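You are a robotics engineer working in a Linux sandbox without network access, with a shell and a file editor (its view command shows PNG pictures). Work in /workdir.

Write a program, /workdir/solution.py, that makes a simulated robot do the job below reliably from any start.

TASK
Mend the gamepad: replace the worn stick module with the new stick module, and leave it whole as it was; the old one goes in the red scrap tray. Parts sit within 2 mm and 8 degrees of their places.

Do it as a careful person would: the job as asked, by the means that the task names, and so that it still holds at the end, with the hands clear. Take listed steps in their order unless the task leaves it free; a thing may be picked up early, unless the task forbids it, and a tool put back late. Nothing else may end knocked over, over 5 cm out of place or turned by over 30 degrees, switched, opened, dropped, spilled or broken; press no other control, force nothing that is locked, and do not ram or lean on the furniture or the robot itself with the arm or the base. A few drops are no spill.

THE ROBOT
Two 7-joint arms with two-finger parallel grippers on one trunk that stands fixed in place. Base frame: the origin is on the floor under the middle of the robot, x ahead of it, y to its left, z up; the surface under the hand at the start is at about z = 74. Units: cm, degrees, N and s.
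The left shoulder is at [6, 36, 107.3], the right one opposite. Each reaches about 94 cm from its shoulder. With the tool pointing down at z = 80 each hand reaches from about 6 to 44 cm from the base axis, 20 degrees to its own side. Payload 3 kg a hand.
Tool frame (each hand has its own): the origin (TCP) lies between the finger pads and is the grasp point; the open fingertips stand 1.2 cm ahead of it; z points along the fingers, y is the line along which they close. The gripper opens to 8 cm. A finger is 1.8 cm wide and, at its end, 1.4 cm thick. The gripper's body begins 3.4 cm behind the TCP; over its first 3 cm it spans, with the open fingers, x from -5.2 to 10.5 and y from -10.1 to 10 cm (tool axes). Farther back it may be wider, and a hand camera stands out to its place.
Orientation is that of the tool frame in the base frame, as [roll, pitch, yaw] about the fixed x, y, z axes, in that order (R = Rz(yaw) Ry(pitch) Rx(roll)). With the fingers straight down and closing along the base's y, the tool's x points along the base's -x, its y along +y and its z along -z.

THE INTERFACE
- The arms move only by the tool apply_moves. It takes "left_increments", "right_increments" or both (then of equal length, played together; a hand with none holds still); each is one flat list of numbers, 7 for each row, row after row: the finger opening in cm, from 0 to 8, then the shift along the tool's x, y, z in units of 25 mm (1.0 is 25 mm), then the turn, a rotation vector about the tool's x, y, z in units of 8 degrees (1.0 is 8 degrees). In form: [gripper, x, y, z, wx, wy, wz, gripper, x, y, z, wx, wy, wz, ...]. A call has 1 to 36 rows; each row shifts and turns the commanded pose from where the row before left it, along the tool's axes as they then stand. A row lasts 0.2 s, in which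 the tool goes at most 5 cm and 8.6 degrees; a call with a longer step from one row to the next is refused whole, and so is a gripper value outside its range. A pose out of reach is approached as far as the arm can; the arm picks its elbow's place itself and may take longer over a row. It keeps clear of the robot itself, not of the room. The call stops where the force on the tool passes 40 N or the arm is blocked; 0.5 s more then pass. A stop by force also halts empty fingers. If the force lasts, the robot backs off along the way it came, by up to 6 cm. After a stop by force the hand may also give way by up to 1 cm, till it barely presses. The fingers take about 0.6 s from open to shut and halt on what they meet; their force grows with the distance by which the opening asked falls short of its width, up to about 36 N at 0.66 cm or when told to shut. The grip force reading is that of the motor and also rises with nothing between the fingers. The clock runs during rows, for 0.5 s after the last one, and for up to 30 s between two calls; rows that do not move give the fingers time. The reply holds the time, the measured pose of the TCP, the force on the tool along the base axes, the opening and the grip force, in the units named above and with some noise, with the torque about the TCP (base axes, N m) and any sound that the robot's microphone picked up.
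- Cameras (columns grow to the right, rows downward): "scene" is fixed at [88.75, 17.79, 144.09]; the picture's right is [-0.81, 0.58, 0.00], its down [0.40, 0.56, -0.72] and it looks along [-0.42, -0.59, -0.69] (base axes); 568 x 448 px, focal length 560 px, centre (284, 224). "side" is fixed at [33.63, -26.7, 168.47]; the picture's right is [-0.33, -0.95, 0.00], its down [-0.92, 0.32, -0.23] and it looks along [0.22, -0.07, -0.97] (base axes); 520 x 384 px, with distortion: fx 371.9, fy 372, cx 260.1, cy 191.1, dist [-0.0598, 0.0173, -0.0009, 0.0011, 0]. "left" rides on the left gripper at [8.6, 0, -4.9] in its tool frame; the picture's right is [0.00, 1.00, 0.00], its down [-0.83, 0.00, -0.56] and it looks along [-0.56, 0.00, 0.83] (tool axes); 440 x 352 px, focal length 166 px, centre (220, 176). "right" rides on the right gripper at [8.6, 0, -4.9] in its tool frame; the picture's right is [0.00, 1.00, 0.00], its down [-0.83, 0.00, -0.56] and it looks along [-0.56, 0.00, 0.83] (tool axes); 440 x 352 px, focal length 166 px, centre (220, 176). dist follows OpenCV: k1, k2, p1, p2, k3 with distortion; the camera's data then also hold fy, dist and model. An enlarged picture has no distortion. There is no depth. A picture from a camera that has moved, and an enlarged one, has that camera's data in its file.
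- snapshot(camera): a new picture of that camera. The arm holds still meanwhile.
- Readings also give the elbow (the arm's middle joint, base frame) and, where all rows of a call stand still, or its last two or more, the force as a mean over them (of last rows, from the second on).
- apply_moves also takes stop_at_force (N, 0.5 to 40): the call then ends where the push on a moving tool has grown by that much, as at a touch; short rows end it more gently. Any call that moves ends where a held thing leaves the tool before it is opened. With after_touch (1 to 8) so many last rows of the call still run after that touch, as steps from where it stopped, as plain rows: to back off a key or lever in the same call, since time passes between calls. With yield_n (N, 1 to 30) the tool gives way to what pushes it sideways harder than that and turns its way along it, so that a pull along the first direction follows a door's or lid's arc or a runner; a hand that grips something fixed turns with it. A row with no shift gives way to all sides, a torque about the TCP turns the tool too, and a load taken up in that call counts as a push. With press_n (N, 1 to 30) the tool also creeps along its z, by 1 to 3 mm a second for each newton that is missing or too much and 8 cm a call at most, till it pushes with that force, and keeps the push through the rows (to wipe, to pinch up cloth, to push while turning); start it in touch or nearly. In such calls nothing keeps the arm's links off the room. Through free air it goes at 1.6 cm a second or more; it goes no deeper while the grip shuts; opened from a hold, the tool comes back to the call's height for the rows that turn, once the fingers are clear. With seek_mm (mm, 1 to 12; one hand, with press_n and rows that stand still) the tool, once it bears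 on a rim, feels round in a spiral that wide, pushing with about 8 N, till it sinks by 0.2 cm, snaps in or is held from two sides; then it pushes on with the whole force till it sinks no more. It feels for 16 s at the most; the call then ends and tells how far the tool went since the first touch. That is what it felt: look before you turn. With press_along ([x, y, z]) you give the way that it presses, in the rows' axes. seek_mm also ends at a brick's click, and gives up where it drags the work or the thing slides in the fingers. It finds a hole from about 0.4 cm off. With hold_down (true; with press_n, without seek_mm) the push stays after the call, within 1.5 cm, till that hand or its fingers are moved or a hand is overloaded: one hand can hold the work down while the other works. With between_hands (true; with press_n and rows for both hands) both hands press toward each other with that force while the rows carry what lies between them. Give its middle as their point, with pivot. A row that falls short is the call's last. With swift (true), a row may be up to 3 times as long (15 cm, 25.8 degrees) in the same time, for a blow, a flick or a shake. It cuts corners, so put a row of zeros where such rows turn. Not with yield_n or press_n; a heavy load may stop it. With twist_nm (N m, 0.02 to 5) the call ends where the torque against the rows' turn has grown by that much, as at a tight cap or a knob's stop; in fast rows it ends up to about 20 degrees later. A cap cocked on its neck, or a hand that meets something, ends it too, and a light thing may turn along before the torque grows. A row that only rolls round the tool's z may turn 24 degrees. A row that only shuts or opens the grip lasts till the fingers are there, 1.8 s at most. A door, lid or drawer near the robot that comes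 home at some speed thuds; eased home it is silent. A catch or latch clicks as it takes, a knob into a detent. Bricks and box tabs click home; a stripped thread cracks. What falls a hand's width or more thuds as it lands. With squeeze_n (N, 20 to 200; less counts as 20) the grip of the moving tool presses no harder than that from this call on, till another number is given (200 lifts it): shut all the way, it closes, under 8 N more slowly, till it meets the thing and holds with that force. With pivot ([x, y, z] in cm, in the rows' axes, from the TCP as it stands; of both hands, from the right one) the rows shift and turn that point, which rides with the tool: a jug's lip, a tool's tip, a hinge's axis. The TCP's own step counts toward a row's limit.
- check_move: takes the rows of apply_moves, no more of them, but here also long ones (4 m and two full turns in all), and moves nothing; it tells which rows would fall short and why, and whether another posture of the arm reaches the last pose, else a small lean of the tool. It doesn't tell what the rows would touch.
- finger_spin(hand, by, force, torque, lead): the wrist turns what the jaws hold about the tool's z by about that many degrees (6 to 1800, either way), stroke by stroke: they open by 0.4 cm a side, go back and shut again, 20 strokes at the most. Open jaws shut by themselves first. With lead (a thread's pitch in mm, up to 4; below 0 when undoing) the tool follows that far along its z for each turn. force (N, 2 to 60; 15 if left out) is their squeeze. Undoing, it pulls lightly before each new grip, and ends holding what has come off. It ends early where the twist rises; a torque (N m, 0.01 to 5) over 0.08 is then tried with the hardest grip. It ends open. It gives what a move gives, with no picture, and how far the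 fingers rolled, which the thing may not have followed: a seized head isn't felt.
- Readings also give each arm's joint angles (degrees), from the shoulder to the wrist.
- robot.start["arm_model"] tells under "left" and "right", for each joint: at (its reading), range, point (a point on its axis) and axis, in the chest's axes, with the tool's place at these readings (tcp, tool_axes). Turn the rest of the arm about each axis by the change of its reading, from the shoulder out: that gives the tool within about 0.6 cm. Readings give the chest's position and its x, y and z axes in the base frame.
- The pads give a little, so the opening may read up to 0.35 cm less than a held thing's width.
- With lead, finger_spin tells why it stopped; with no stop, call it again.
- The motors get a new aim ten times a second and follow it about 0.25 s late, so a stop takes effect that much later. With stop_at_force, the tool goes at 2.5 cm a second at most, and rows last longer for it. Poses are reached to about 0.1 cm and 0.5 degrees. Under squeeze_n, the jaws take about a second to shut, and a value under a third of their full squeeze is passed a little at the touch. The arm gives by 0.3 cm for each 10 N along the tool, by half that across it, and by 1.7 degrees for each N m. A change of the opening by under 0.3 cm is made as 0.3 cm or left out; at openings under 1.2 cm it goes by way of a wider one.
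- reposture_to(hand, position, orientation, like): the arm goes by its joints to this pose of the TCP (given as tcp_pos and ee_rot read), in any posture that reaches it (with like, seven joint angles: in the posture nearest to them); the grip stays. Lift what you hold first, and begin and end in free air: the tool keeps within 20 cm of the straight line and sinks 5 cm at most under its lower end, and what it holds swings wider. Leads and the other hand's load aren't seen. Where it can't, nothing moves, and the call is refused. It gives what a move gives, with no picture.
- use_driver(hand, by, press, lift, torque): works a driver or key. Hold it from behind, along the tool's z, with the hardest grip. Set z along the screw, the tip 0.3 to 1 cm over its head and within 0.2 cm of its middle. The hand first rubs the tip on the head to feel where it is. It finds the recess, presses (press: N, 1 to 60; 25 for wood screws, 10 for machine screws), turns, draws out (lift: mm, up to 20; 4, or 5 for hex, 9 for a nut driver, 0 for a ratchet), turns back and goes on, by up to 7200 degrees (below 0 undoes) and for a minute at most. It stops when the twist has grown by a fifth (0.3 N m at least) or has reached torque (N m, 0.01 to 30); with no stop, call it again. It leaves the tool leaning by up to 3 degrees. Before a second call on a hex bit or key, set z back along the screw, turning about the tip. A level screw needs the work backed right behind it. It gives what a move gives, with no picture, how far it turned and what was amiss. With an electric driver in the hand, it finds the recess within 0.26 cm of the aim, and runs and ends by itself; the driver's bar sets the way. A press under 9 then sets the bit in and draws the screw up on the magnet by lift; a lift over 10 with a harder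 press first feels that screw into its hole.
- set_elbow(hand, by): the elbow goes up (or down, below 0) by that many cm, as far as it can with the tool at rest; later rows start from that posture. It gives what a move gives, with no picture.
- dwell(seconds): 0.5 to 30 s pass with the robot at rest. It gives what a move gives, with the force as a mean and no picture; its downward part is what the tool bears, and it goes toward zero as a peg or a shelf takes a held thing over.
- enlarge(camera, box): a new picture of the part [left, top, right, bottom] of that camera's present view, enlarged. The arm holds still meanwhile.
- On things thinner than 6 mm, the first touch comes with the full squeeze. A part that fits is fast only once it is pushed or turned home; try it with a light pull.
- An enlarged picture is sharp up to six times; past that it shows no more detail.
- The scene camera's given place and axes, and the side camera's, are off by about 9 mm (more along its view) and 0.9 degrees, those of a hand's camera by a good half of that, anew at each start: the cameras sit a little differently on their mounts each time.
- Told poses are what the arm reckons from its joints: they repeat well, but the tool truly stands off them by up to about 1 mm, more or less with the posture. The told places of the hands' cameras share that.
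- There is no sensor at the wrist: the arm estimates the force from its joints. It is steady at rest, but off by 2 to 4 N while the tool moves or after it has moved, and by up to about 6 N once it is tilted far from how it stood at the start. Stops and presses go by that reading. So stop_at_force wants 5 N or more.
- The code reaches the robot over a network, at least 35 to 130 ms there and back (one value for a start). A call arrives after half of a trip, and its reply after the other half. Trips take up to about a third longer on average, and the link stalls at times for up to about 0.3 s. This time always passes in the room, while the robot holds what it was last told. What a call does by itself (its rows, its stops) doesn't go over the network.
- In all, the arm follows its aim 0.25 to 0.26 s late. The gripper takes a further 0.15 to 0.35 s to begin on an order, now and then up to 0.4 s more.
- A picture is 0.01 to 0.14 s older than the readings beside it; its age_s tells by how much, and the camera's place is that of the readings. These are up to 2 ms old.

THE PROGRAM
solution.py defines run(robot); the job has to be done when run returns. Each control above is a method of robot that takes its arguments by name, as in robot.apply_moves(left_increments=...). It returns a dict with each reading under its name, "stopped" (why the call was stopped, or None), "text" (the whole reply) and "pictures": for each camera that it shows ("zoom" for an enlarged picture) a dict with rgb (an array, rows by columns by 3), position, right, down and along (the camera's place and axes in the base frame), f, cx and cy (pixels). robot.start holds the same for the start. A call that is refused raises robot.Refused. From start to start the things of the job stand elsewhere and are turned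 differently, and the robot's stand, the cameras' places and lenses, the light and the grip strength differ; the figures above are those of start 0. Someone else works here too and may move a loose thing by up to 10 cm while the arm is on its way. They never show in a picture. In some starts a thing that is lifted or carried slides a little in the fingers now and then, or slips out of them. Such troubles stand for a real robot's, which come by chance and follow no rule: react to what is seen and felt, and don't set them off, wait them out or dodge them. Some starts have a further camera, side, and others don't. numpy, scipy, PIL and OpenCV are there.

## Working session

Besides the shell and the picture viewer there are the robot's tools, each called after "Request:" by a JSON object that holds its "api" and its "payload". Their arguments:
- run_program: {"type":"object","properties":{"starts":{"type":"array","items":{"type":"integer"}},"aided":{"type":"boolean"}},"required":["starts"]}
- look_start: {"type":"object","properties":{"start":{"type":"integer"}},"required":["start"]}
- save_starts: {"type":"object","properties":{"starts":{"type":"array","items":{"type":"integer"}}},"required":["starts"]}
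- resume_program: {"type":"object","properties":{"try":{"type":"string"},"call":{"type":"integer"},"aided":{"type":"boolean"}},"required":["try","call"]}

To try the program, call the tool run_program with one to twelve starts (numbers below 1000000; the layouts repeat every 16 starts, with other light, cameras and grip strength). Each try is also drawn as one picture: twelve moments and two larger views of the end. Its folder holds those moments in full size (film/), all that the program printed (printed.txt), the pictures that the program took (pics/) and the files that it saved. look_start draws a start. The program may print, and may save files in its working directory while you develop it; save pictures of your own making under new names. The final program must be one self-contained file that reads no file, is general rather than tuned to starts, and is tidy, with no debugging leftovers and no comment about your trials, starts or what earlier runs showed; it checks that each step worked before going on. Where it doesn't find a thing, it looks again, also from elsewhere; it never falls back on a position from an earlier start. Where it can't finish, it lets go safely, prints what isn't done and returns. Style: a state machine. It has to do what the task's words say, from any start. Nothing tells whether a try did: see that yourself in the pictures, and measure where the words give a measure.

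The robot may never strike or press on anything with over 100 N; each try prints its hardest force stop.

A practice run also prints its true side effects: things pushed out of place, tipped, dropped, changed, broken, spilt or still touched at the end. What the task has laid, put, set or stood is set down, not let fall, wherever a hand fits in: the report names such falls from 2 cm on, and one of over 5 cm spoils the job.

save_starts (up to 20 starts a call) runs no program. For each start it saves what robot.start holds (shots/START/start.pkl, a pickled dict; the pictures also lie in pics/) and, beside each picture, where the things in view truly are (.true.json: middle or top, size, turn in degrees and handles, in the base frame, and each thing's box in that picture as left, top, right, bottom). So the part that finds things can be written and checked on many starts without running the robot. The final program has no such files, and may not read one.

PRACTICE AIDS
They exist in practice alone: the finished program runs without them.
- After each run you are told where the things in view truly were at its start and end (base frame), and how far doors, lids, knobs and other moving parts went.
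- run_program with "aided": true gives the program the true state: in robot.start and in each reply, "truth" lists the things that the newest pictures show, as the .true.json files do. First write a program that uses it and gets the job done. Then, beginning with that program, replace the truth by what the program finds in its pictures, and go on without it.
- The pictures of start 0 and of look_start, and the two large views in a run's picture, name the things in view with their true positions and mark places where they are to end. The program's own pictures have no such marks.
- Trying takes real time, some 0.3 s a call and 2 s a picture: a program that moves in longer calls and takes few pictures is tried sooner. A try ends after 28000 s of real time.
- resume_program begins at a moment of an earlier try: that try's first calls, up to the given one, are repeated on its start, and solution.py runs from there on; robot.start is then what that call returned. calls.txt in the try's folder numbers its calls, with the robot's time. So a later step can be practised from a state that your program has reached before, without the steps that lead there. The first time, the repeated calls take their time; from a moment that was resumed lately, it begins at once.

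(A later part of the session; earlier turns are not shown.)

View /tmp/a.png

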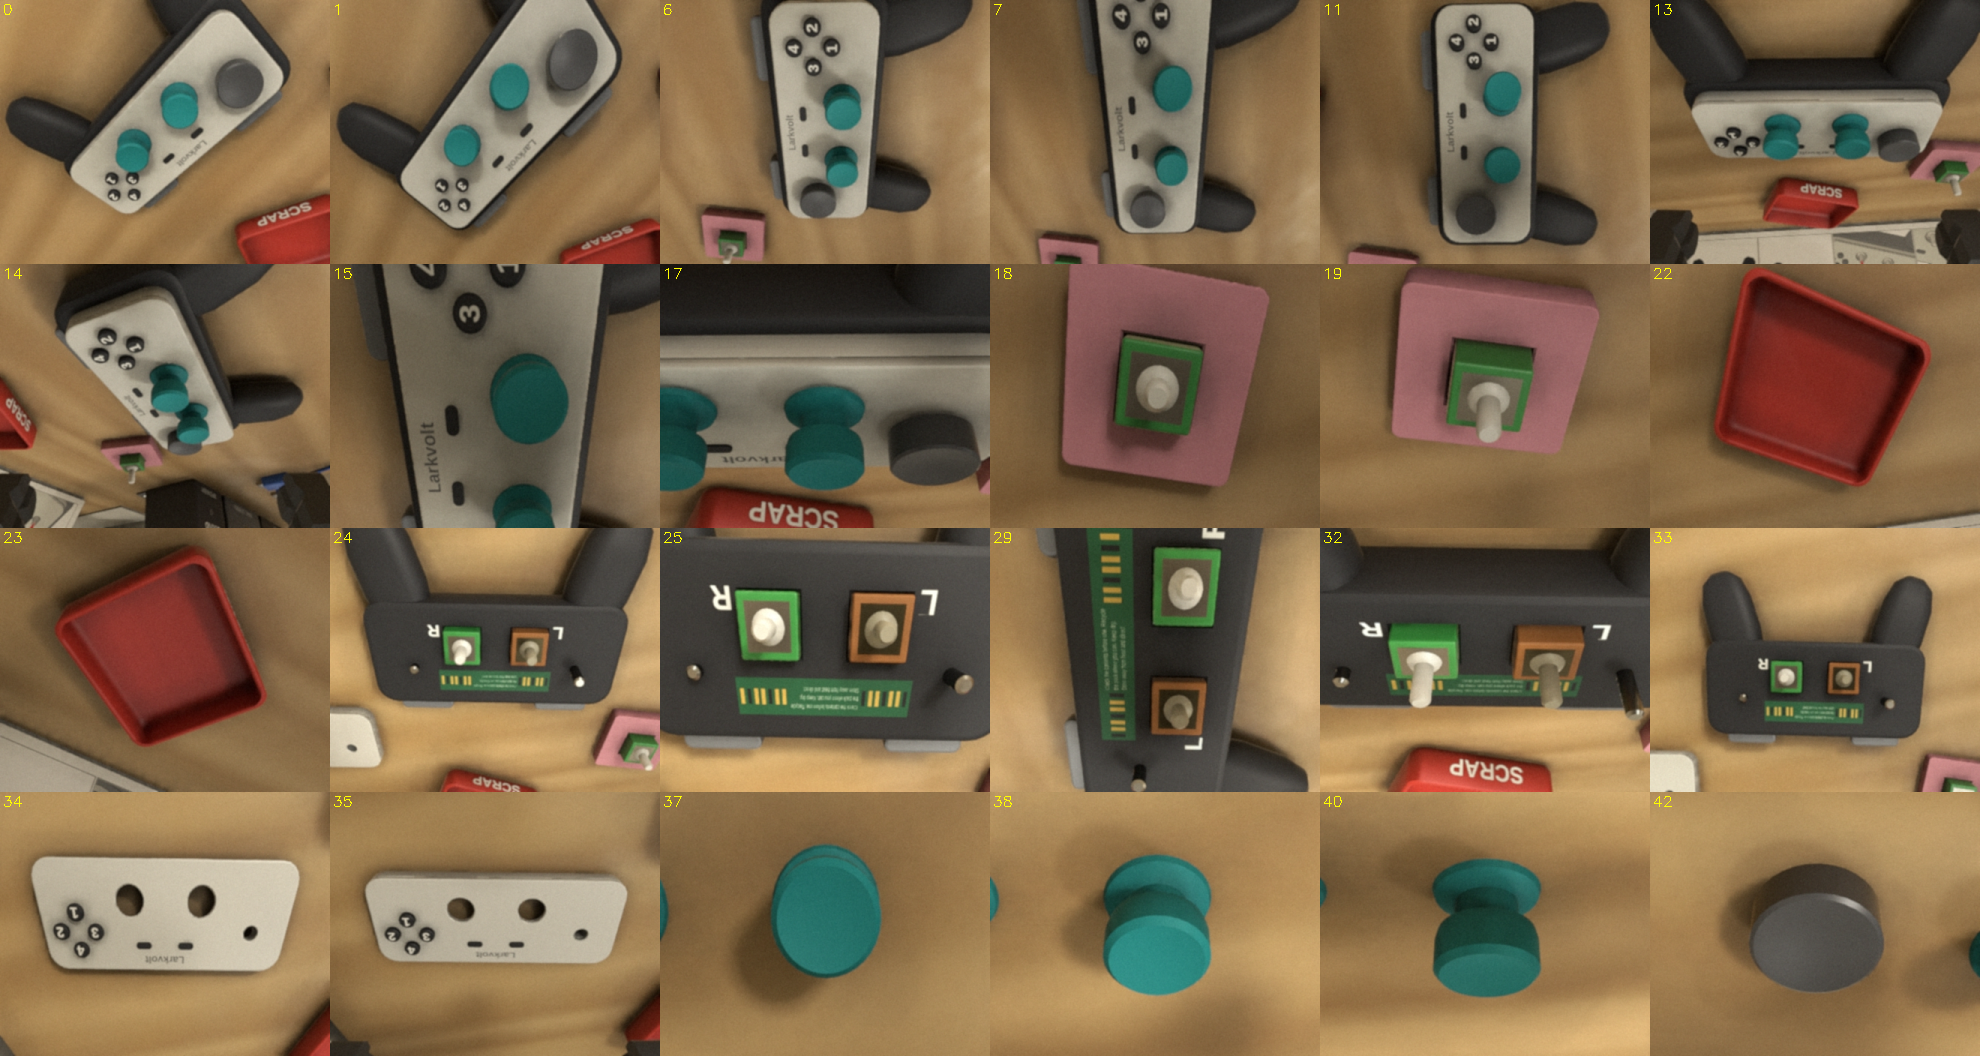

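```bash
cd /workdir; ls; ls dev runs; cat dev/base.py; cat dev/mont.py; cat dev/top.py
```

```text
dev
pics
runs
shots
solution.py
start0
dev:
base.py
mont.py
top.py

runs:
002_start0
003_start0
004_start0
005_start0
006_start0
007_start0
008_start0
009_start0
010_start0
011_start0
012_start0
013_start0
014_start0
015_start0
016_start0
017_start0
018_start0
import numpy as np, cv2, pickle
from scipy.spatial.transform import Rotation as Rot

def Rof(rpy): return Rot.from_euler('xyz', rpy, degrees=True).as_matrix()
def down(yaw, lean=0.0):
    # tool x points along heading yaw+180 ; lean>0 tips the fingers toward heading yaw
    return Rot.from_euler('z', yaw, degrees=True).as_matrix() @ Rot.from_euler('y', -lean, degrees=True).as_matrix() @ np.diag([-1.,1,-1])
class Arm:
    def __init__(s, robot, side):
        s.robot=robot; s.side=side; s.last=robot.start; s.grip=8.0
        s.sync()
    def sync(s):
        s.p=np.array(s.last[s.side+'_tcp_pos']); s.R=Rof(s.last[s.side+'_ee_rot'])
    @property
    def pos(s): return np.array(s.last[s.side+'_tcp_pos'])
    def rows(s,p,R,grip,step=3.0,turn=7.0):
        p=np.array(p,float)
        rv=Rot.from_matrix(s.R.T@R).as_rotvec()
        n=int(max(1,np.ceil(np.linalg.norm(p-s.p)/step),np.ceil(np.degrees(np.linalg.norm(rv))/turn)))
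        out=[]; Rc=s.R.copy()
        for i in range(n):
            out.append([grip,*(Rc.T@(p-s.p)/n/2.5),*(np.degrees(rv)/n/8)])
            Rc=Rc@Rot.from_rotvec(rv/n).as_matrix()
        return out
    def send(s,rows,**k):
        for i in range(0,len(rows),36):
            r=s.robot.apply_moves(**{s.side+'_increments':[float(v) for row in rows[i:i+36] for v in row]},**k)
            s.last=r
            if r['stopped']: break
        return r
    def go(s,p=None,R=None,grip=None,step=3.0,turn=7.0,still=0,**k):
        p=s.p if p is None else np.array(p,float); R=s.R if R is None else R
        if grip is not None: s.grip=grip
        r=s.send(s.rows(p,R,s.grip,step,turn)+[[s.grip,0,0,0,0,0,0]]*still,**k)
        if r['stopped'] or 'press_n' in k: s.sync()
        else: s.p,s.R=p,R
        return r
def show(r,side='right',tag=''):
    print(tag, r['clock'], r[side+'_tcp_pos'], r[side+'_ee_rot'], 'F',r[side+'_force'], 'w',r[side+'_width'], r[side+'_finger_force'], r['stopped'], list(r.get('pictures',{})))
def tr(r,names=('gamepad shell','faceplate','thumb cap','direction disc','module')):
    for t in r.get('truth',[]):
        if any(n in t['name'] for n in names): print('     T',t['name'],t.get('centre'),t.get('yaw'),t.get('tilt'),t.get('foot_top_z'))
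def first(r): 
    L=r['text'].split('\n'); return [l for l in L if not l.startswith(('left','right_','chest','clock','right j'))]
def zoom(robot,A,P,half,side='right'):
    p=np.array(A.last[side+'_tcp_pos']); R=Rof(A.last[side+'_ee_rot'])
    c=R.T@(np.array(P)-p)-np.array([8.6,0,-4.9])
    x=c[1]; y=c@np.array([-.827,0,-.562]); z=c@np.array([-.562,0,.827])
    u=220+166.3*x/z; v=176+166.3*y/z; h=half*166.3/z
    return robot.enlarge(camera=side,box=[max(0,u-h*1.25),max(0,v-h),min(440,u+h*1.25),min(352,v+h)])
def S(r,tag=''):
    show(r,tag=tag); f=first(r)
    if f: print('      >>',f)
def heard(r): return [l for l in r['text'].split('\n') if l.startswith('heard')]
def Q(r,tag=''):
    print(tag, r['right_tcp_pos'], r['right_ee_rot'], 'F',r['right_force'], 'w',r['right_width'], 'STOP' if r['stopped'] else '', heard(r))
def exact(A,p,R=None,n=3):
    R=A.R if R is None else R
    p=np.array(p,float); A.go(p,R,step=1.0,still=1)
    for i in range(n):
        e=p-A.pos; Rm=Rof(A.last['right_ee_rot'])
        if np.linalg.norm(e)<0.02 and np.linalg.norm(Rot.from_matrix(R@Rm.T).as_rotvec())<0.003: break
        A.go(A.p+e,R@Rm.T@A.R,still=1)
    return A.last
def tolerance(robot,A,zseat,zup,offs,name):
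    Z=np.array([0,0,1.])
    c=A.pos.copy(); c[2]=0; R0=A.R.copy()
    for dx,dy in offs:
        q=c+R0@[dx,dy,0]
        print('--- offset',dx,dy)
        Q(exact(A,q+Z*zup,R0),'above')
        r=A.go(A.p+Z*(zseat-0.4-zup),step=0.15,stop_at_force=8); Q(r,'touch')
        r=A.go(still=6,press_n=18); Q(r,'press')
        tr(robot.snapshot(camera='side'),('shell',name))
        low=r['right_tcp_pos'][2]
        r=A.go(A.p+Z*(zup-low),step=0.2); Q(r,'lift')
        tr(robot.snapshot(camera='side'),('shell',name))
        if low<zseat+0.15: c=A.pos.copy(); c[2]=0
def ramp(robot,A,ztouch,name):
    Z=np.array([0,0,1.])
    Q(A.go(A.p+Z*(ztouch-A.pos[2]),step=0.15,still=2),'start')
    for i in range(26):
        r=A.go(A.p-Z*0.07,still=3); print(round(A.p[2],2),r['right_tcp_pos'][2],r.get('right_mean force'),heard(r),r['stopped'])
        if heard(r) or r['right_force'][2]>34: break
    tr(robot.snapshot(camera='side'),('shell',name))
def tol2(robot,A,zdet,zup,offs,name):
    Z=np.array([0,0,1.])
    c=A.pos.copy(); c[2]=0; R0=A.R.copy()
    for dx,dy in offs:
        q=c+R0@[dx,dy,0]
        A.sync()
        r=exact(A,q+Z*zup,R0); a=R0.T@(A.pos-c)
        r=A.go(A.p+Z*(zdet-0.2-zup),step=0.1,still=2,stop_at_force=7); b=R0.T@(A.pos-c)
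        low=r['right_tcp_pos'][2]
        print('want',dx,dy,'above',a[:2].round(2),'end',b[:2].round(2),'z-det',round(low-zdet,2),r['right_force'],heard(r),'STOP' if r['stopped'] else '')
        if low<zdet+0.1: c=A.pos.copy(); c[2]=0
        r=A.go(A.p+Z*(zup-low+0.2),step=0.2)
    tr(robot.snapshot(camera='side'),('shell',name))
OFFS=[(0,0),(0.06,0),(-0.06,0),(0,0.06),(0,-0.06),(0.1,0),(-0.1,0),(0,0.1),(0,-0.1),(0.15,0),(-0.15,0),(0,0.15),(0,-0.15),(0.22,0),(0,0.22),(0,0)]
def tol3(robot,A,zdet,zup,offs,name,f=8,mm=3):
    Z=np.array([0,0,1.])
    c=A.pos.copy(); c[2]=0; R0=A.R.copy(); Y=down(np.degrees(np.arctan2(-R0[1,0],-R0[0,0])))
    for dx,dy in offs:
        q=c+Y@[dx,dy,0]
        A.sync()
        r=exact(A,q+Z*zup,R0); a=Y.T@(A.pos-c)
        r=A.go(A.p+Z*(zdet-0.2-zup),step=0.1,still=2,stop_at_force=7); b=Y.T@(A.pos-c)
        low=r['right_tcp_pos'][2]
        print('want',dx,dy,'above',a[:2].round(2),'end',b[:2].round(2),'z-det',round(low-zdet,2),r['right_force'],heard(r),'STOP' if r['stopped'] else '')
        if low>zdet+0.1:
            r=A.go(still=6,press_n=f); b=Y.T@(A.pos-c); low=r['right_tcp_pos'][2]
            print('     press',b[:2].round(2),'z-det',round(low-zdet,2),r['right_force'],heard(r))
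        if low>zdet+0.1:
            t=r['clock']
            r=A.go(still=3,press_n=f,seek_mm=mm); b=Y.T@(A.pos-c); low=r['right_tcp_pos'][2]
            print('     seek',round(r['clock']-t,1),b[:2].round(2),'z-det',round(low-zdet,2),r['right_force'],first(r))
            tr(robot.snapshot(camera='side'),('shell',))
        if low<zdet+0.1: c=A.pos.copy(); c[2]=0
        if low<zdet-0.07: print('snapped'); return
        r=A.go(A.p+Z*(zup-low+0.4),step=0.2)
VIEWS=[]
def view(robot,A,P,half,tag,yaw,h,back=0.0,side=0.0,lean=0.0):
    """camera h above P, `back` behind it"""
    R=down(yaw,lean); Y=down(yaw)
    cam=np.array(P,float)+Y@[back,side,-h]
    A.go(cam-R@[8.6,0,-4.8],R,still=2)
    r=zoom(robot,A,P,half)
    p=dict(r['pictures']['zoom']); p.update(tag=tag,tcp=A.last['right_tcp_pos'],rot=A.last['right_ee_rot'],width=A.last['right_width'],keys=list(r))
    VIEWS.append(p)
def dump(n): pickle.dump(VIEWS,open(n,'wb'))
import sys
from PIL import Image, ImageDraw
# mont.py out cols scale files...
out,cols,sc=sys.argv[1],int(sys.argv[2]),float(sys.argv[3]); fs=sys.argv[4:]
ims=[Image.open(f).convert('RGB') for f in fs]
ims=[i.resize((int(i.width*sc),int(i.height*sc)),Image.BICUBIC) for i in ims]
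w=max(i.width for i in ims);h=max(i.height for i in ims)
M=Image.new('RGB',(w*cols,h*((len(ims)+cols-1)//cols)))
for k,(i,f) in enumerate(zip(ims,fs)):
    M.paste(i,((k%cols)*w,(k//cols)*h)); ImageDraw.Draw(M).text(((k%cols)*w+3,(k//cols)*h+3),f.split('/')[-1],fill=(255,255,0))
M.save(out)
import pickle,numpy as np,cv2,json,glob
def top(p,z=74,res=5):
    xs=np.arange(100,20,-1/res); ys=np.arange(15,-75,-1/res)
    X,Y=np.meshgrid(xs,ys,indexing='ij'); P=np.stack([X,Y,np.full_like(X,z)],-1)-p['position']
    a=P@p['along']; x=P@p['right']/a; y=P@p['down']/a
    if 'dist' in p:
        k1,k2,p1,p2,k3=p['dist']; r=x*x+y*y; g=1+k1*r+k2*r*r
        x,y=x*g+2*p1*x*y+p2*(r+2*x*x),y*g+p1*(r+2*y*y)+2*p2*x*y
    im=cv2.remap(p['rgb'],(p['cx']+p['f']*x-.5).astype('f4'),(p['cy']+p['f']*y-.5).astype('f4'),cv2.INTER_LINEAR)
    im[a<0]=0
    for v in range(30,100,10): cv2.putText(im,str(v),(0,int((100-v)*res)+4),0,0.35,(255,255,0)); cv2.line(im,(15,int((100-v)*res)),(25,int((100-v)*res)),(255,255,0))
    for v in range(-70,15,10): cv2.putText(im,str(v),(int((15-v)*res)-10,395),0,0.35,(255,255,0))
    return im
if __name__=='__main__':
    ims=[]
    for i in range(16):
        d=pickle.load(open(f'shots/{i}/start.pkl','rb')); im=top(d['pictures']['side']); cv2.putText(im,str(i),(420,20),0,0.6,(255,255,0)); ims.append(im)
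    M=np.vstack([np.hstack(ims[k*4:k*4+4]) for k in range(4)])
    cv2.imwrite('/tmp/a.png',M[...,::-1])
```

```bash
cd /workdir; cat solution.py | tail -80; cat shots/0/pics/000_right.true.json | head -150; ls shots/0 shots/0/pics
```

```text
    for dx,dy in offs:
        q=c+R0@[dx,dy,0]
        print('--- offset',dx,dy)
        Q(exact(A,q+Z*zup,R0),'above')
        r=A.go(A.p+Z*(zseat-0.4-zup),step=0.15,stop_at_force=8); Q(r,'touch')
        r=A.go(still=6,press_n=18); Q(r,'press')
        tr(robot.snapshot(camera='side'),('shell',name))
        low=r['right_tcp_pos'][2]
        r=A.go(A.p+Z*(zup-low),step=0.2); Q(r,'lift')
        tr(robot.snapshot(camera='side'),('shell',name))
        if low<zseat+0.15: c=A.pos.copy(); c[2]=0
def ramp(robot,A,ztouch,name):
    Z=np.array([0,0,1.])
    Q(A.go(A.p+Z*(ztouch-A.pos[2]),step=0.15,still=2),'start')
    for i in range(26):
        r=A.go(A.p-Z*0.07,still=3); print(round(A.p[2],2),r['right_tcp_pos'][2],r.get('right_mean force'),heard(r),r['stopped'])
        if heard(r) or r['right_force'][2]>34: break
    tr(robot.snapshot(camera='side'),('shell',name))
def tol2(robot,A,zdet,zup,offs,name):
    Z=np.array([0,0,1.])
    c=A.pos.copy(); c[2]=0; R0=A.R.copy()
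    for dx,dy in offs:
        q=c+R0@[dx,dy,0]
        A.sync()
        r=exact(A,q+Z*zup,R0); a=R0.T@(A.pos-c)
        r=A.go(A.p+Z*(zdet-0.2-zup),step=0.1,still=2,stop_at_force=7); b=R0.T@(A.pos-c)
        low=r['right_tcp_pos'][2]
        print('want',dx,dy,'above',a[:2].round(2),'end',b[:2].round(2),'z-det',round(low-zdet,2),r['right_force'],heard(r),'STOP' if r['stopped'] else '')
        if low<zdet+0.1: c=A.pos.copy(); c[2]=0
        r=A.go(A.p+Z*(zup-low+0.2),step=0.2)
    tr(robot.snapshot(camera='side'),('shell',name))
OFFS=[(0,0),(0.06,0),(-0.06,0),(0,0.06),(0,-0.06),(0.1,0),(-0.1,0),(0,0.1),(0,-0.1),(0.15,0),(-0.15,0),(0,0.15),(0,-0.15),(0.22,0),(0,0.22),(0,0)]
def tol3(robot,A,zdet,zup,offs,name,f=8,mm=3):
    Z=np.array([0,0,1.])
    c=A.pos.copy(); c[2]=0; R0=A.R.copy(); Y=down(np.degrees(np.arctan2(-R0[1,0],-R0[0,0])))
    for dx,dy in offs:
        q=c+Y@[dx,dy,0]
        A.sync()
        r=exact(A,q+Z*zup,R0); a=Y.T@(A.pos-c)
        r=A.go(A.p+Z*(zdet-0.2-zup),step=0.1,still=2,stop_at_force=7); b=Y.T@(A.pos-c)
        low=r['right_tcp_pos'][2]
        print('want',dx,dy,'above',a[:2].round(2),'end',b[:2].round(2),'z-det',round(low-zdet,2),r['right_force'],heard(r),'STOP' if r['stopped'] else '')
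        if low>zdet+0.1:
            r=A.go(still=6,press_n=f); b=Y.T@(A.pos-c); low=r['right_tcp_pos'][2]
            print('     press',b[:2].round(2),'z-det',round(low-zdet,2),r['right_force'],heard(r))
        if low>zdet+0.1:
            t=r['clock']
            r=A.go(still=3,press_n=f,seek_mm=mm); b=Y.T@(A.pos-c); low=r['right_tcp_pos'][2]
            print('     seek',round(r['clock']-t,1),b[:2].round(2),'z-det',round(low-zdet,2),r['right_force'],first(r))
            tr(robot.snapshot(camera='side'),('shell',))
        if low<zdet+0.1: c=A.pos.copy(); c[2]=0
        if low<zdet-0.07: print('snapped'); return
        r=A.go(A.p+Z*(zup-low+0.4),step=0.2)
VIEWS=[]
def view(robot,A,P,half,tag,yaw,h,back=0.0,side=0.0,lean=0.0):
    """camera h above P, `back` behind it"""
    R=down(yaw,lean); Y=down(yaw)
    cam=np.array(P,float)+Y@[back,side,-h]
    A.go(cam-R@[8.6,0,-4.8],R,still=2)
    r=zoom(robot,A,P,half)
    p=dict(r['pictures']['zoom']); p.update(tag=tag,tcp=A.last['right_tcp_pos'],rot=A.last['right_ee_rot'],width=A.last['right_width'],keys=list(r))
    VIEWS.append(p)
def dump(n): pickle.dump(VIEWS,open(n,'wb'))
def run(robot):
    A=Arm(robot,'right'); L=Arm(robot,'left')
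    O=np.array([50.57,-26.65,76.4]); U=np.array([-0.259,-0.966,0]); V=np.array([0.966,-0.259,0])
    A.go(A.p+[0,0,3])
    for yaw in (-14,30,76,120):
        view(robot,A,O,8,'open',yaw,17,8.6)
        view(robot,A,O,5,'open',yaw,13,2)
    view(robot,A,O,4.5,'open',-14,8.5,13,0,10)
    view(robot,A,O-V*2,9,'open',-14,20,0,0,-25)
    P=np.array([54.1,-44.1,75])
    for yaw,h,b in ((-14,15,2),(-14,14,9),(20,14,5)):
        view(robot,A,P,7.5,'plate',yaw,h,b)
    for yaw,h,b,ln in ((-14,12,2,0),(-14,10,9,0),(20,11,5,0),(-14,6.5,12,10)):
        view(robot,A,[42,-40,75],2.5,'cap',yaw,h,b,0,ln)
    for yaw,h,b in ((0,12,2),(0,10,9)):
        view(robot,A,[40,-48,74.5],2.5,'disc',yaw,h,b)
    dump('v_open.pkl')
{"time_s": 0.0, "things": [{"name": "gamepad shell", "centre": [48.5, -26.6, 75.9], "size": [15.7, 11.8, 3.8], "yaw": -104.0, "tilt": 0, "foot_top_z": [74.0, 77.8], "box": [249, 134, 325, 188]}, {"name": "stick module", "centre": [60.9, -18.2, 76.0], "size": [2.0, 2.0, 2.8], "yaw": -112.0, "tilt": 0, "foot_top_z": [74.6, 77.4], "box": [300, 197, 312, 207]}, {"name": "faceplate", "centre": [50.5, -27.1, 76.8], "size": [13.6, 5.4, 1.3], "yaw": -104.0, "tilt": 0, "foot_top_z": [76.2, 77.5], "box": [254, 158, 314, 188]}, {"name": "thumb cap", "centre": [50.0, -25.0, 78.1], "size": [2.1, 2.1, 1.7], "yaw": -104.0, "tilt": 0, "foot_top_z": [77.2, 78.9], "box": [288, 169, 300, 180]}, {"name": "thumb cap", "centre": [49.1, -28.7, 78.1], "size": [2.1, 2.1, 1.7], "yaw": -104.0, "tilt": 0, "foot_top_z": [77.2, 78.9], "box": [274, 166, 284, 177]}, {"name": "direction disc", "centre": [52.2, -22.6, 77.7], "size": [2.4, 2.4, 0.9], "yaw": -104.0, "tilt": 0, "foot_top_z": [77.2, 78.1], "box": [296, 176, 308, 186]}, {"name": "red scrap tray", "top": [65.8, -31.8, 74.4], "size": [7.6, 6.6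], "yaw": 56.0}, {"name": "blue plug", "centre": [52.4, -2.4, 74.6], "size": [2.1, 1.2, 3.9], "yaw": -90.0, "tilt": 90, "foot_top_z": [74.0, 75.2], "box": [368, 165, 384, 182]}, {"name": "blue plug", "centre": [52.4, 2.4, 74.6], "size": [2.1, 1.2, 3.9], "yaw": -90.0, "tilt": 90, "foot_top_z": [74.0, 75.2], "box": [386, 165, 403, 182]}, {"name": "blue lead", "centre": [41.2, 0.0, 74.3], "corners": [[34.2, 1.6, 74.2], [34.4, -2.0, 74.2], [49.7, -2.4, 74.6], [49.7, 2.4, 74.6]], "top_z": 74.6, "box": [380, 94, 440, 166]}, {"name": "orange plug", "centre": [52.4, 8.6, 74.5], "size": [1.7, 1.1, 3.9], "yaw": -90.0, "tilt": 90, "foot_top_z": [74.0, 75.1], "box": [410, 165, 427, 181]}, {"name": "orange lead", "centre": [41.2, 11.0, 74.3], "corners": [[34.4, 12.4, 74.2], [34.3, 8.9, 74.2], [49.7, 8.6, 74.5], [49.7, 13.4, 74.5]], "top_z": 74.6, "box": [424, 141, 440, 166]}, {"name": "pink parts holder", "centre": [60.9, -18.2, 74.5], "size": [5.0, 5.0, 1.0], "yaw": -112.0, "tilt": 0, "foot_top_z": [74.0, 75.0], "box": [292, 190, 317, 209]}, {"name": "orange plug", "centre": [52.4, 13.4, 74.5], "size": [1.7, 1.1, 3.9], "yaw": -90.0, "tilt": 90, "foot_top_z": [74.0, 75.1], "box": [428, 167, 440, 181]}, {"name": "green plug", "centre": [52.7, 19.6, 74.6], "size": [1.2, 1.2, 4.4], "yaw": -90.0, "tilt": 90, "foot_top_z": [74.0, 75.2]}, {"name": "green lead", "centre": [41.2, 22.0, 74.3], "corners": [[34.4, 24.0, 74.2], [34.3, 20.5, 74.2], [49.7, 19.6, 74.6], [49.7, 24.4, 74.6]], "top_z": 74.6}]}shots/0:
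pics
start.pkl

shots/0/pics:
000_left.json
000_left.png
000_left.true.json
000_right.json
000_right.png
000_right.true.json
000_scene.json
000_scene.png
000_scene.true.json
000_side.json
000_side.png
000_side.true.json
```

```bash
cd /workdir; ls runs/017_start0 runs/017_start0/pics runs/018_start0/pics; python dev/mont.py /tmp/a.png 2 1.4 start0/pics/000_scene.png start0/pics/000_right.png start0/pics/000_side.png start0/pics/000_left.png
```

```text
runs/017_start0:
calls.txt
film
film.png
pics
printed.txt
solution.py
v_full.pkl

runs/017_start0/pics:
000_left.json
000_left.png
000_right.json
000_right.png
000_scene.json
000_scene.png
000_side.json
000_side.png
005_zoom.json
005_zoom.png
007_zoom.json
007_zoom.png
009_zoom.json
009_zoom.png
012_zoom.json
012_zoom.png
014_zoom.json
014_zoom.png
016_zoom.json
016_zoom.png
019_zoom.json
019_zoom.png
021_zoom.json
021_zoom.png
023_zoom.json
023_zoom.png
026_zoom.json
026_zoom.png
028_zoom.json
028_zoom.png
030_zoom.json
030_zoom.png
033_zoom.json
033_zoom.png
035_zoom.json
035_zoom.png
038_zoom.json
038_zoom.png
040_zoom.json
040_zoom.png
042_zoom.json
042_zoom.png
045_zoom.json
045_zoom.png
047_zoom.json
047_zoom.png
049_zoom.json
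049_zoom.png
052_zoom.json
052_zoom.png
054_zoom.json
054_zoom.png
056_zoom.json
056_zoom.png
059_zoom.json
059_zoom.png
061_right.json
061_right.png
064_right.json
064_right.png
066_right.json
066_right.png

runs/018_start0/pics:
115_zoom.json
115_zoom.png
118_zoom.json
118_zoom.png
120_zoom.json
120_zoom.png
123_zoom.json
123_zoom.png
125_zoom.json
125_zoom.png
127_zoom.json
127_zoom.png
129_zoom.json
129_zoom.png
132_zoom.json
132_zoom.png
134_zoom.json
134_zoom.png
136_zoom.json
136_zoom.png
139_zoom.json
139_zoom.png
141_zoom.json
141_zoom.png
143_zoom.json
143_zoom.png
145_zoom.json
145_zoom.png
148_zoom.json
148_zoom.png
150_zoom.json
150_zoom.png
152_zoom.json
152_zoom.png
154_zoom.json
154_zoom.png
156_zoom.json
156_zoom.png
159_zoom.json
159_zoom.png
```

View /tmp/a.png

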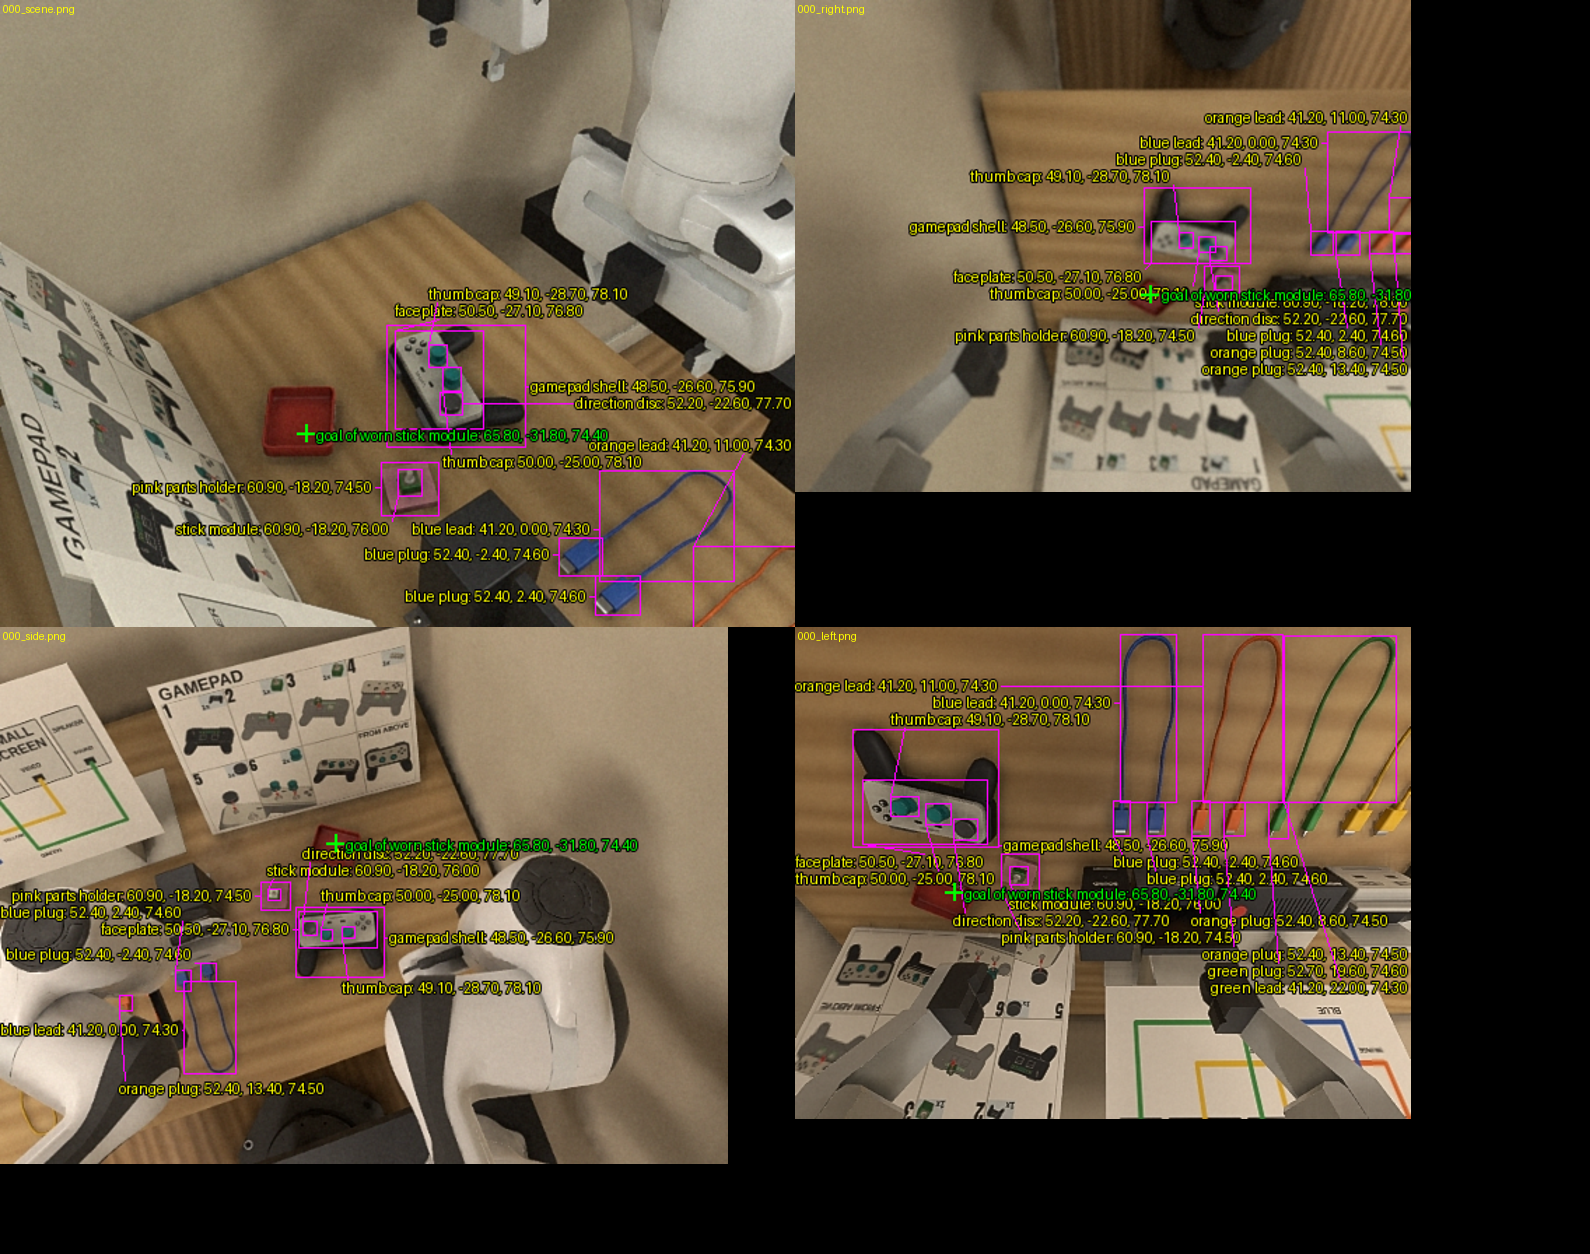

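```bash
cd /workdir; python dev/mont.py /tmp/a.png 3 1.3 runs/017_start0/pics/06[146]_right.png; python dev/mont.py /tmp/b.png 6 0.6 runs/017_start0/pics/*zoom.png; python dev/mont.py /tmp/c.png 5 0.7 runs/018_start0/pics/*zoom.png; python -c "
import pickle
V=pickle.load(open('runs/017_start0/v_full.pkl','rb'))
for v in V: print(v['tag'],v['rgb'].shape,round(v['f']),v['cx'],v['cy'],v['position'],v['tcp'],v['rot'])
"
```

```text
full (352, 440, 3) 417 219.7 230.0 [ 46.15 -19.72  94.19] [50.44, -27.11, 89.35] [-180.0, -0.1, 120.1]
full (352, 440, 3) 336 218.1 351.7 [ 49.42 -25.48  94.23] [53.7, -32.88, 89.43] [-180.0, -0.1, 120.1]
full (352, 440, 3) 418 220.6 229.7 [ 42.06 -25.01  94.19] [50.36, -27.07, 89.41] [179.9, 0.1, 165.8]
full (352, 440, 3) 335 219.7 349.6 [ 48.47 -26.65  94.12] [56.8, -28.74, 89.35] [179.9, 0.0, 165.8]
full (352, 440, 3) 417 218.7 231.1 [ 43.02 -31.44  94.12] [50.47, -27.13, 89.38] [-179.9, 0.1, -150.1]
full (352, 440, 3) 335 219.8 348.6 [ 48.67 -28.19  94.11] [56.08, -23.85, 89.33] [-179.9, 0.1, -150.1]
full (352, 440, 3) 416 221.1 230.0 [ 48.35 -35.53  94.09] [50.43, -27.14, 89.33] [179.8, 0.2, -104.2]
full (352, 440, 3) 335 221.9 350.8 [ 49.94 -29.11  94.14] [52.02, -20.72, 89.38] [179.8, 0.2, -104.2]
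full (352, 440, 3) 416 220.6 231.6 [ 54.74 -34.61  94.15] [50.4, -27.12, 89.38] [-179.9, 0.2, -60.0]
full (352, 440, 3) 334 220.9 351.8 [ 51.42 -28.9   94.13] [47.08, -21.39, 89.38] [-179.9, 0.2, -60.0]
full (352, 440, 3) 512 221.5 443.7 [ 49.72 -30.09 103.19] [51.78, -21.71, 98.39] [179.9, 0.1, -104.2]
full (352, 440, 3) 325 220.5 250.8 [ 50.66 -26.13  92.2 ] [52.05, -20.56, 84.23] [-179.9, -25.1, -104.1]
full (352, 440, 3) 325 220.8 249.9 [ 51.42 -27.36  92.19] [56.95, -28.69, 84.22] [179.9, -25.1, 166.1]
full (352, 440, 3) 379 219.3 141.0 [ 36.85 -23.68  87.17] [46.07, -26.01, 84.77] [-179.9, 14.9, 165.8]
full (352, 440, 3) 386 205.8 137.8 [ 42.26 -38.98  87.25] [48.0, -31.32, 84.85] [-179.6, 15.0, -127.0]
full (352, 440, 3) 454 221.8 378.7 [ 49.48 -30.97  88.2 ] [51.56, -22.62, 83.42] [179.9, 0.0, -104.2]
full (352, 440, 3) 453 221.9 379.2 [ 50.43 -27.09  88.17] [52.53, -18.72, 83.41] [179.9, 0.0, -104.2]
full (352, 440, 3) 730 217.8 -23.7 [ 37.43 -21.84  84.74] [46.42, -24.08, 81.51] [179.9, 9.9, 165.9]
holder (352, 440, 3) 642 222.3 489.9 [ 58.98 -17.74  89.96] [67.3, -19.73, 85.18] [179.9, 0.0, 166.3]
holder (352, 440, 3) 757 223.2 144.4 [ 52.25 -16.09  87.99] [60.54, -18.06, 83.2] [179.9, 0.0, 166.3]
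holder (352, 440, 3) 644 223.9 492.6 [ 59.24 -19.11  90.05] [66.64, -14.83, 85.21] [179.9, -0.3, -150.1]
holder (352, 440, 3) 758 222.5 146.1 [ 53.18 -22.69  88.03] [60.56, -18.34, 83.25] [180.0, -0.1, -149.8]
tray (352, 440, 3) 443 223.9 347.2 [ 62.02 -30.8   92.51] [70.31, -32.81, 87.71] [179.8, 0.0, 166.1]
tray (352, 440, 3) 512 221.5 199.8 [ 57.25 -36.79  91.51] [64.66, -32.46, 86.73] [179.7, 0.1, -150.1]
```

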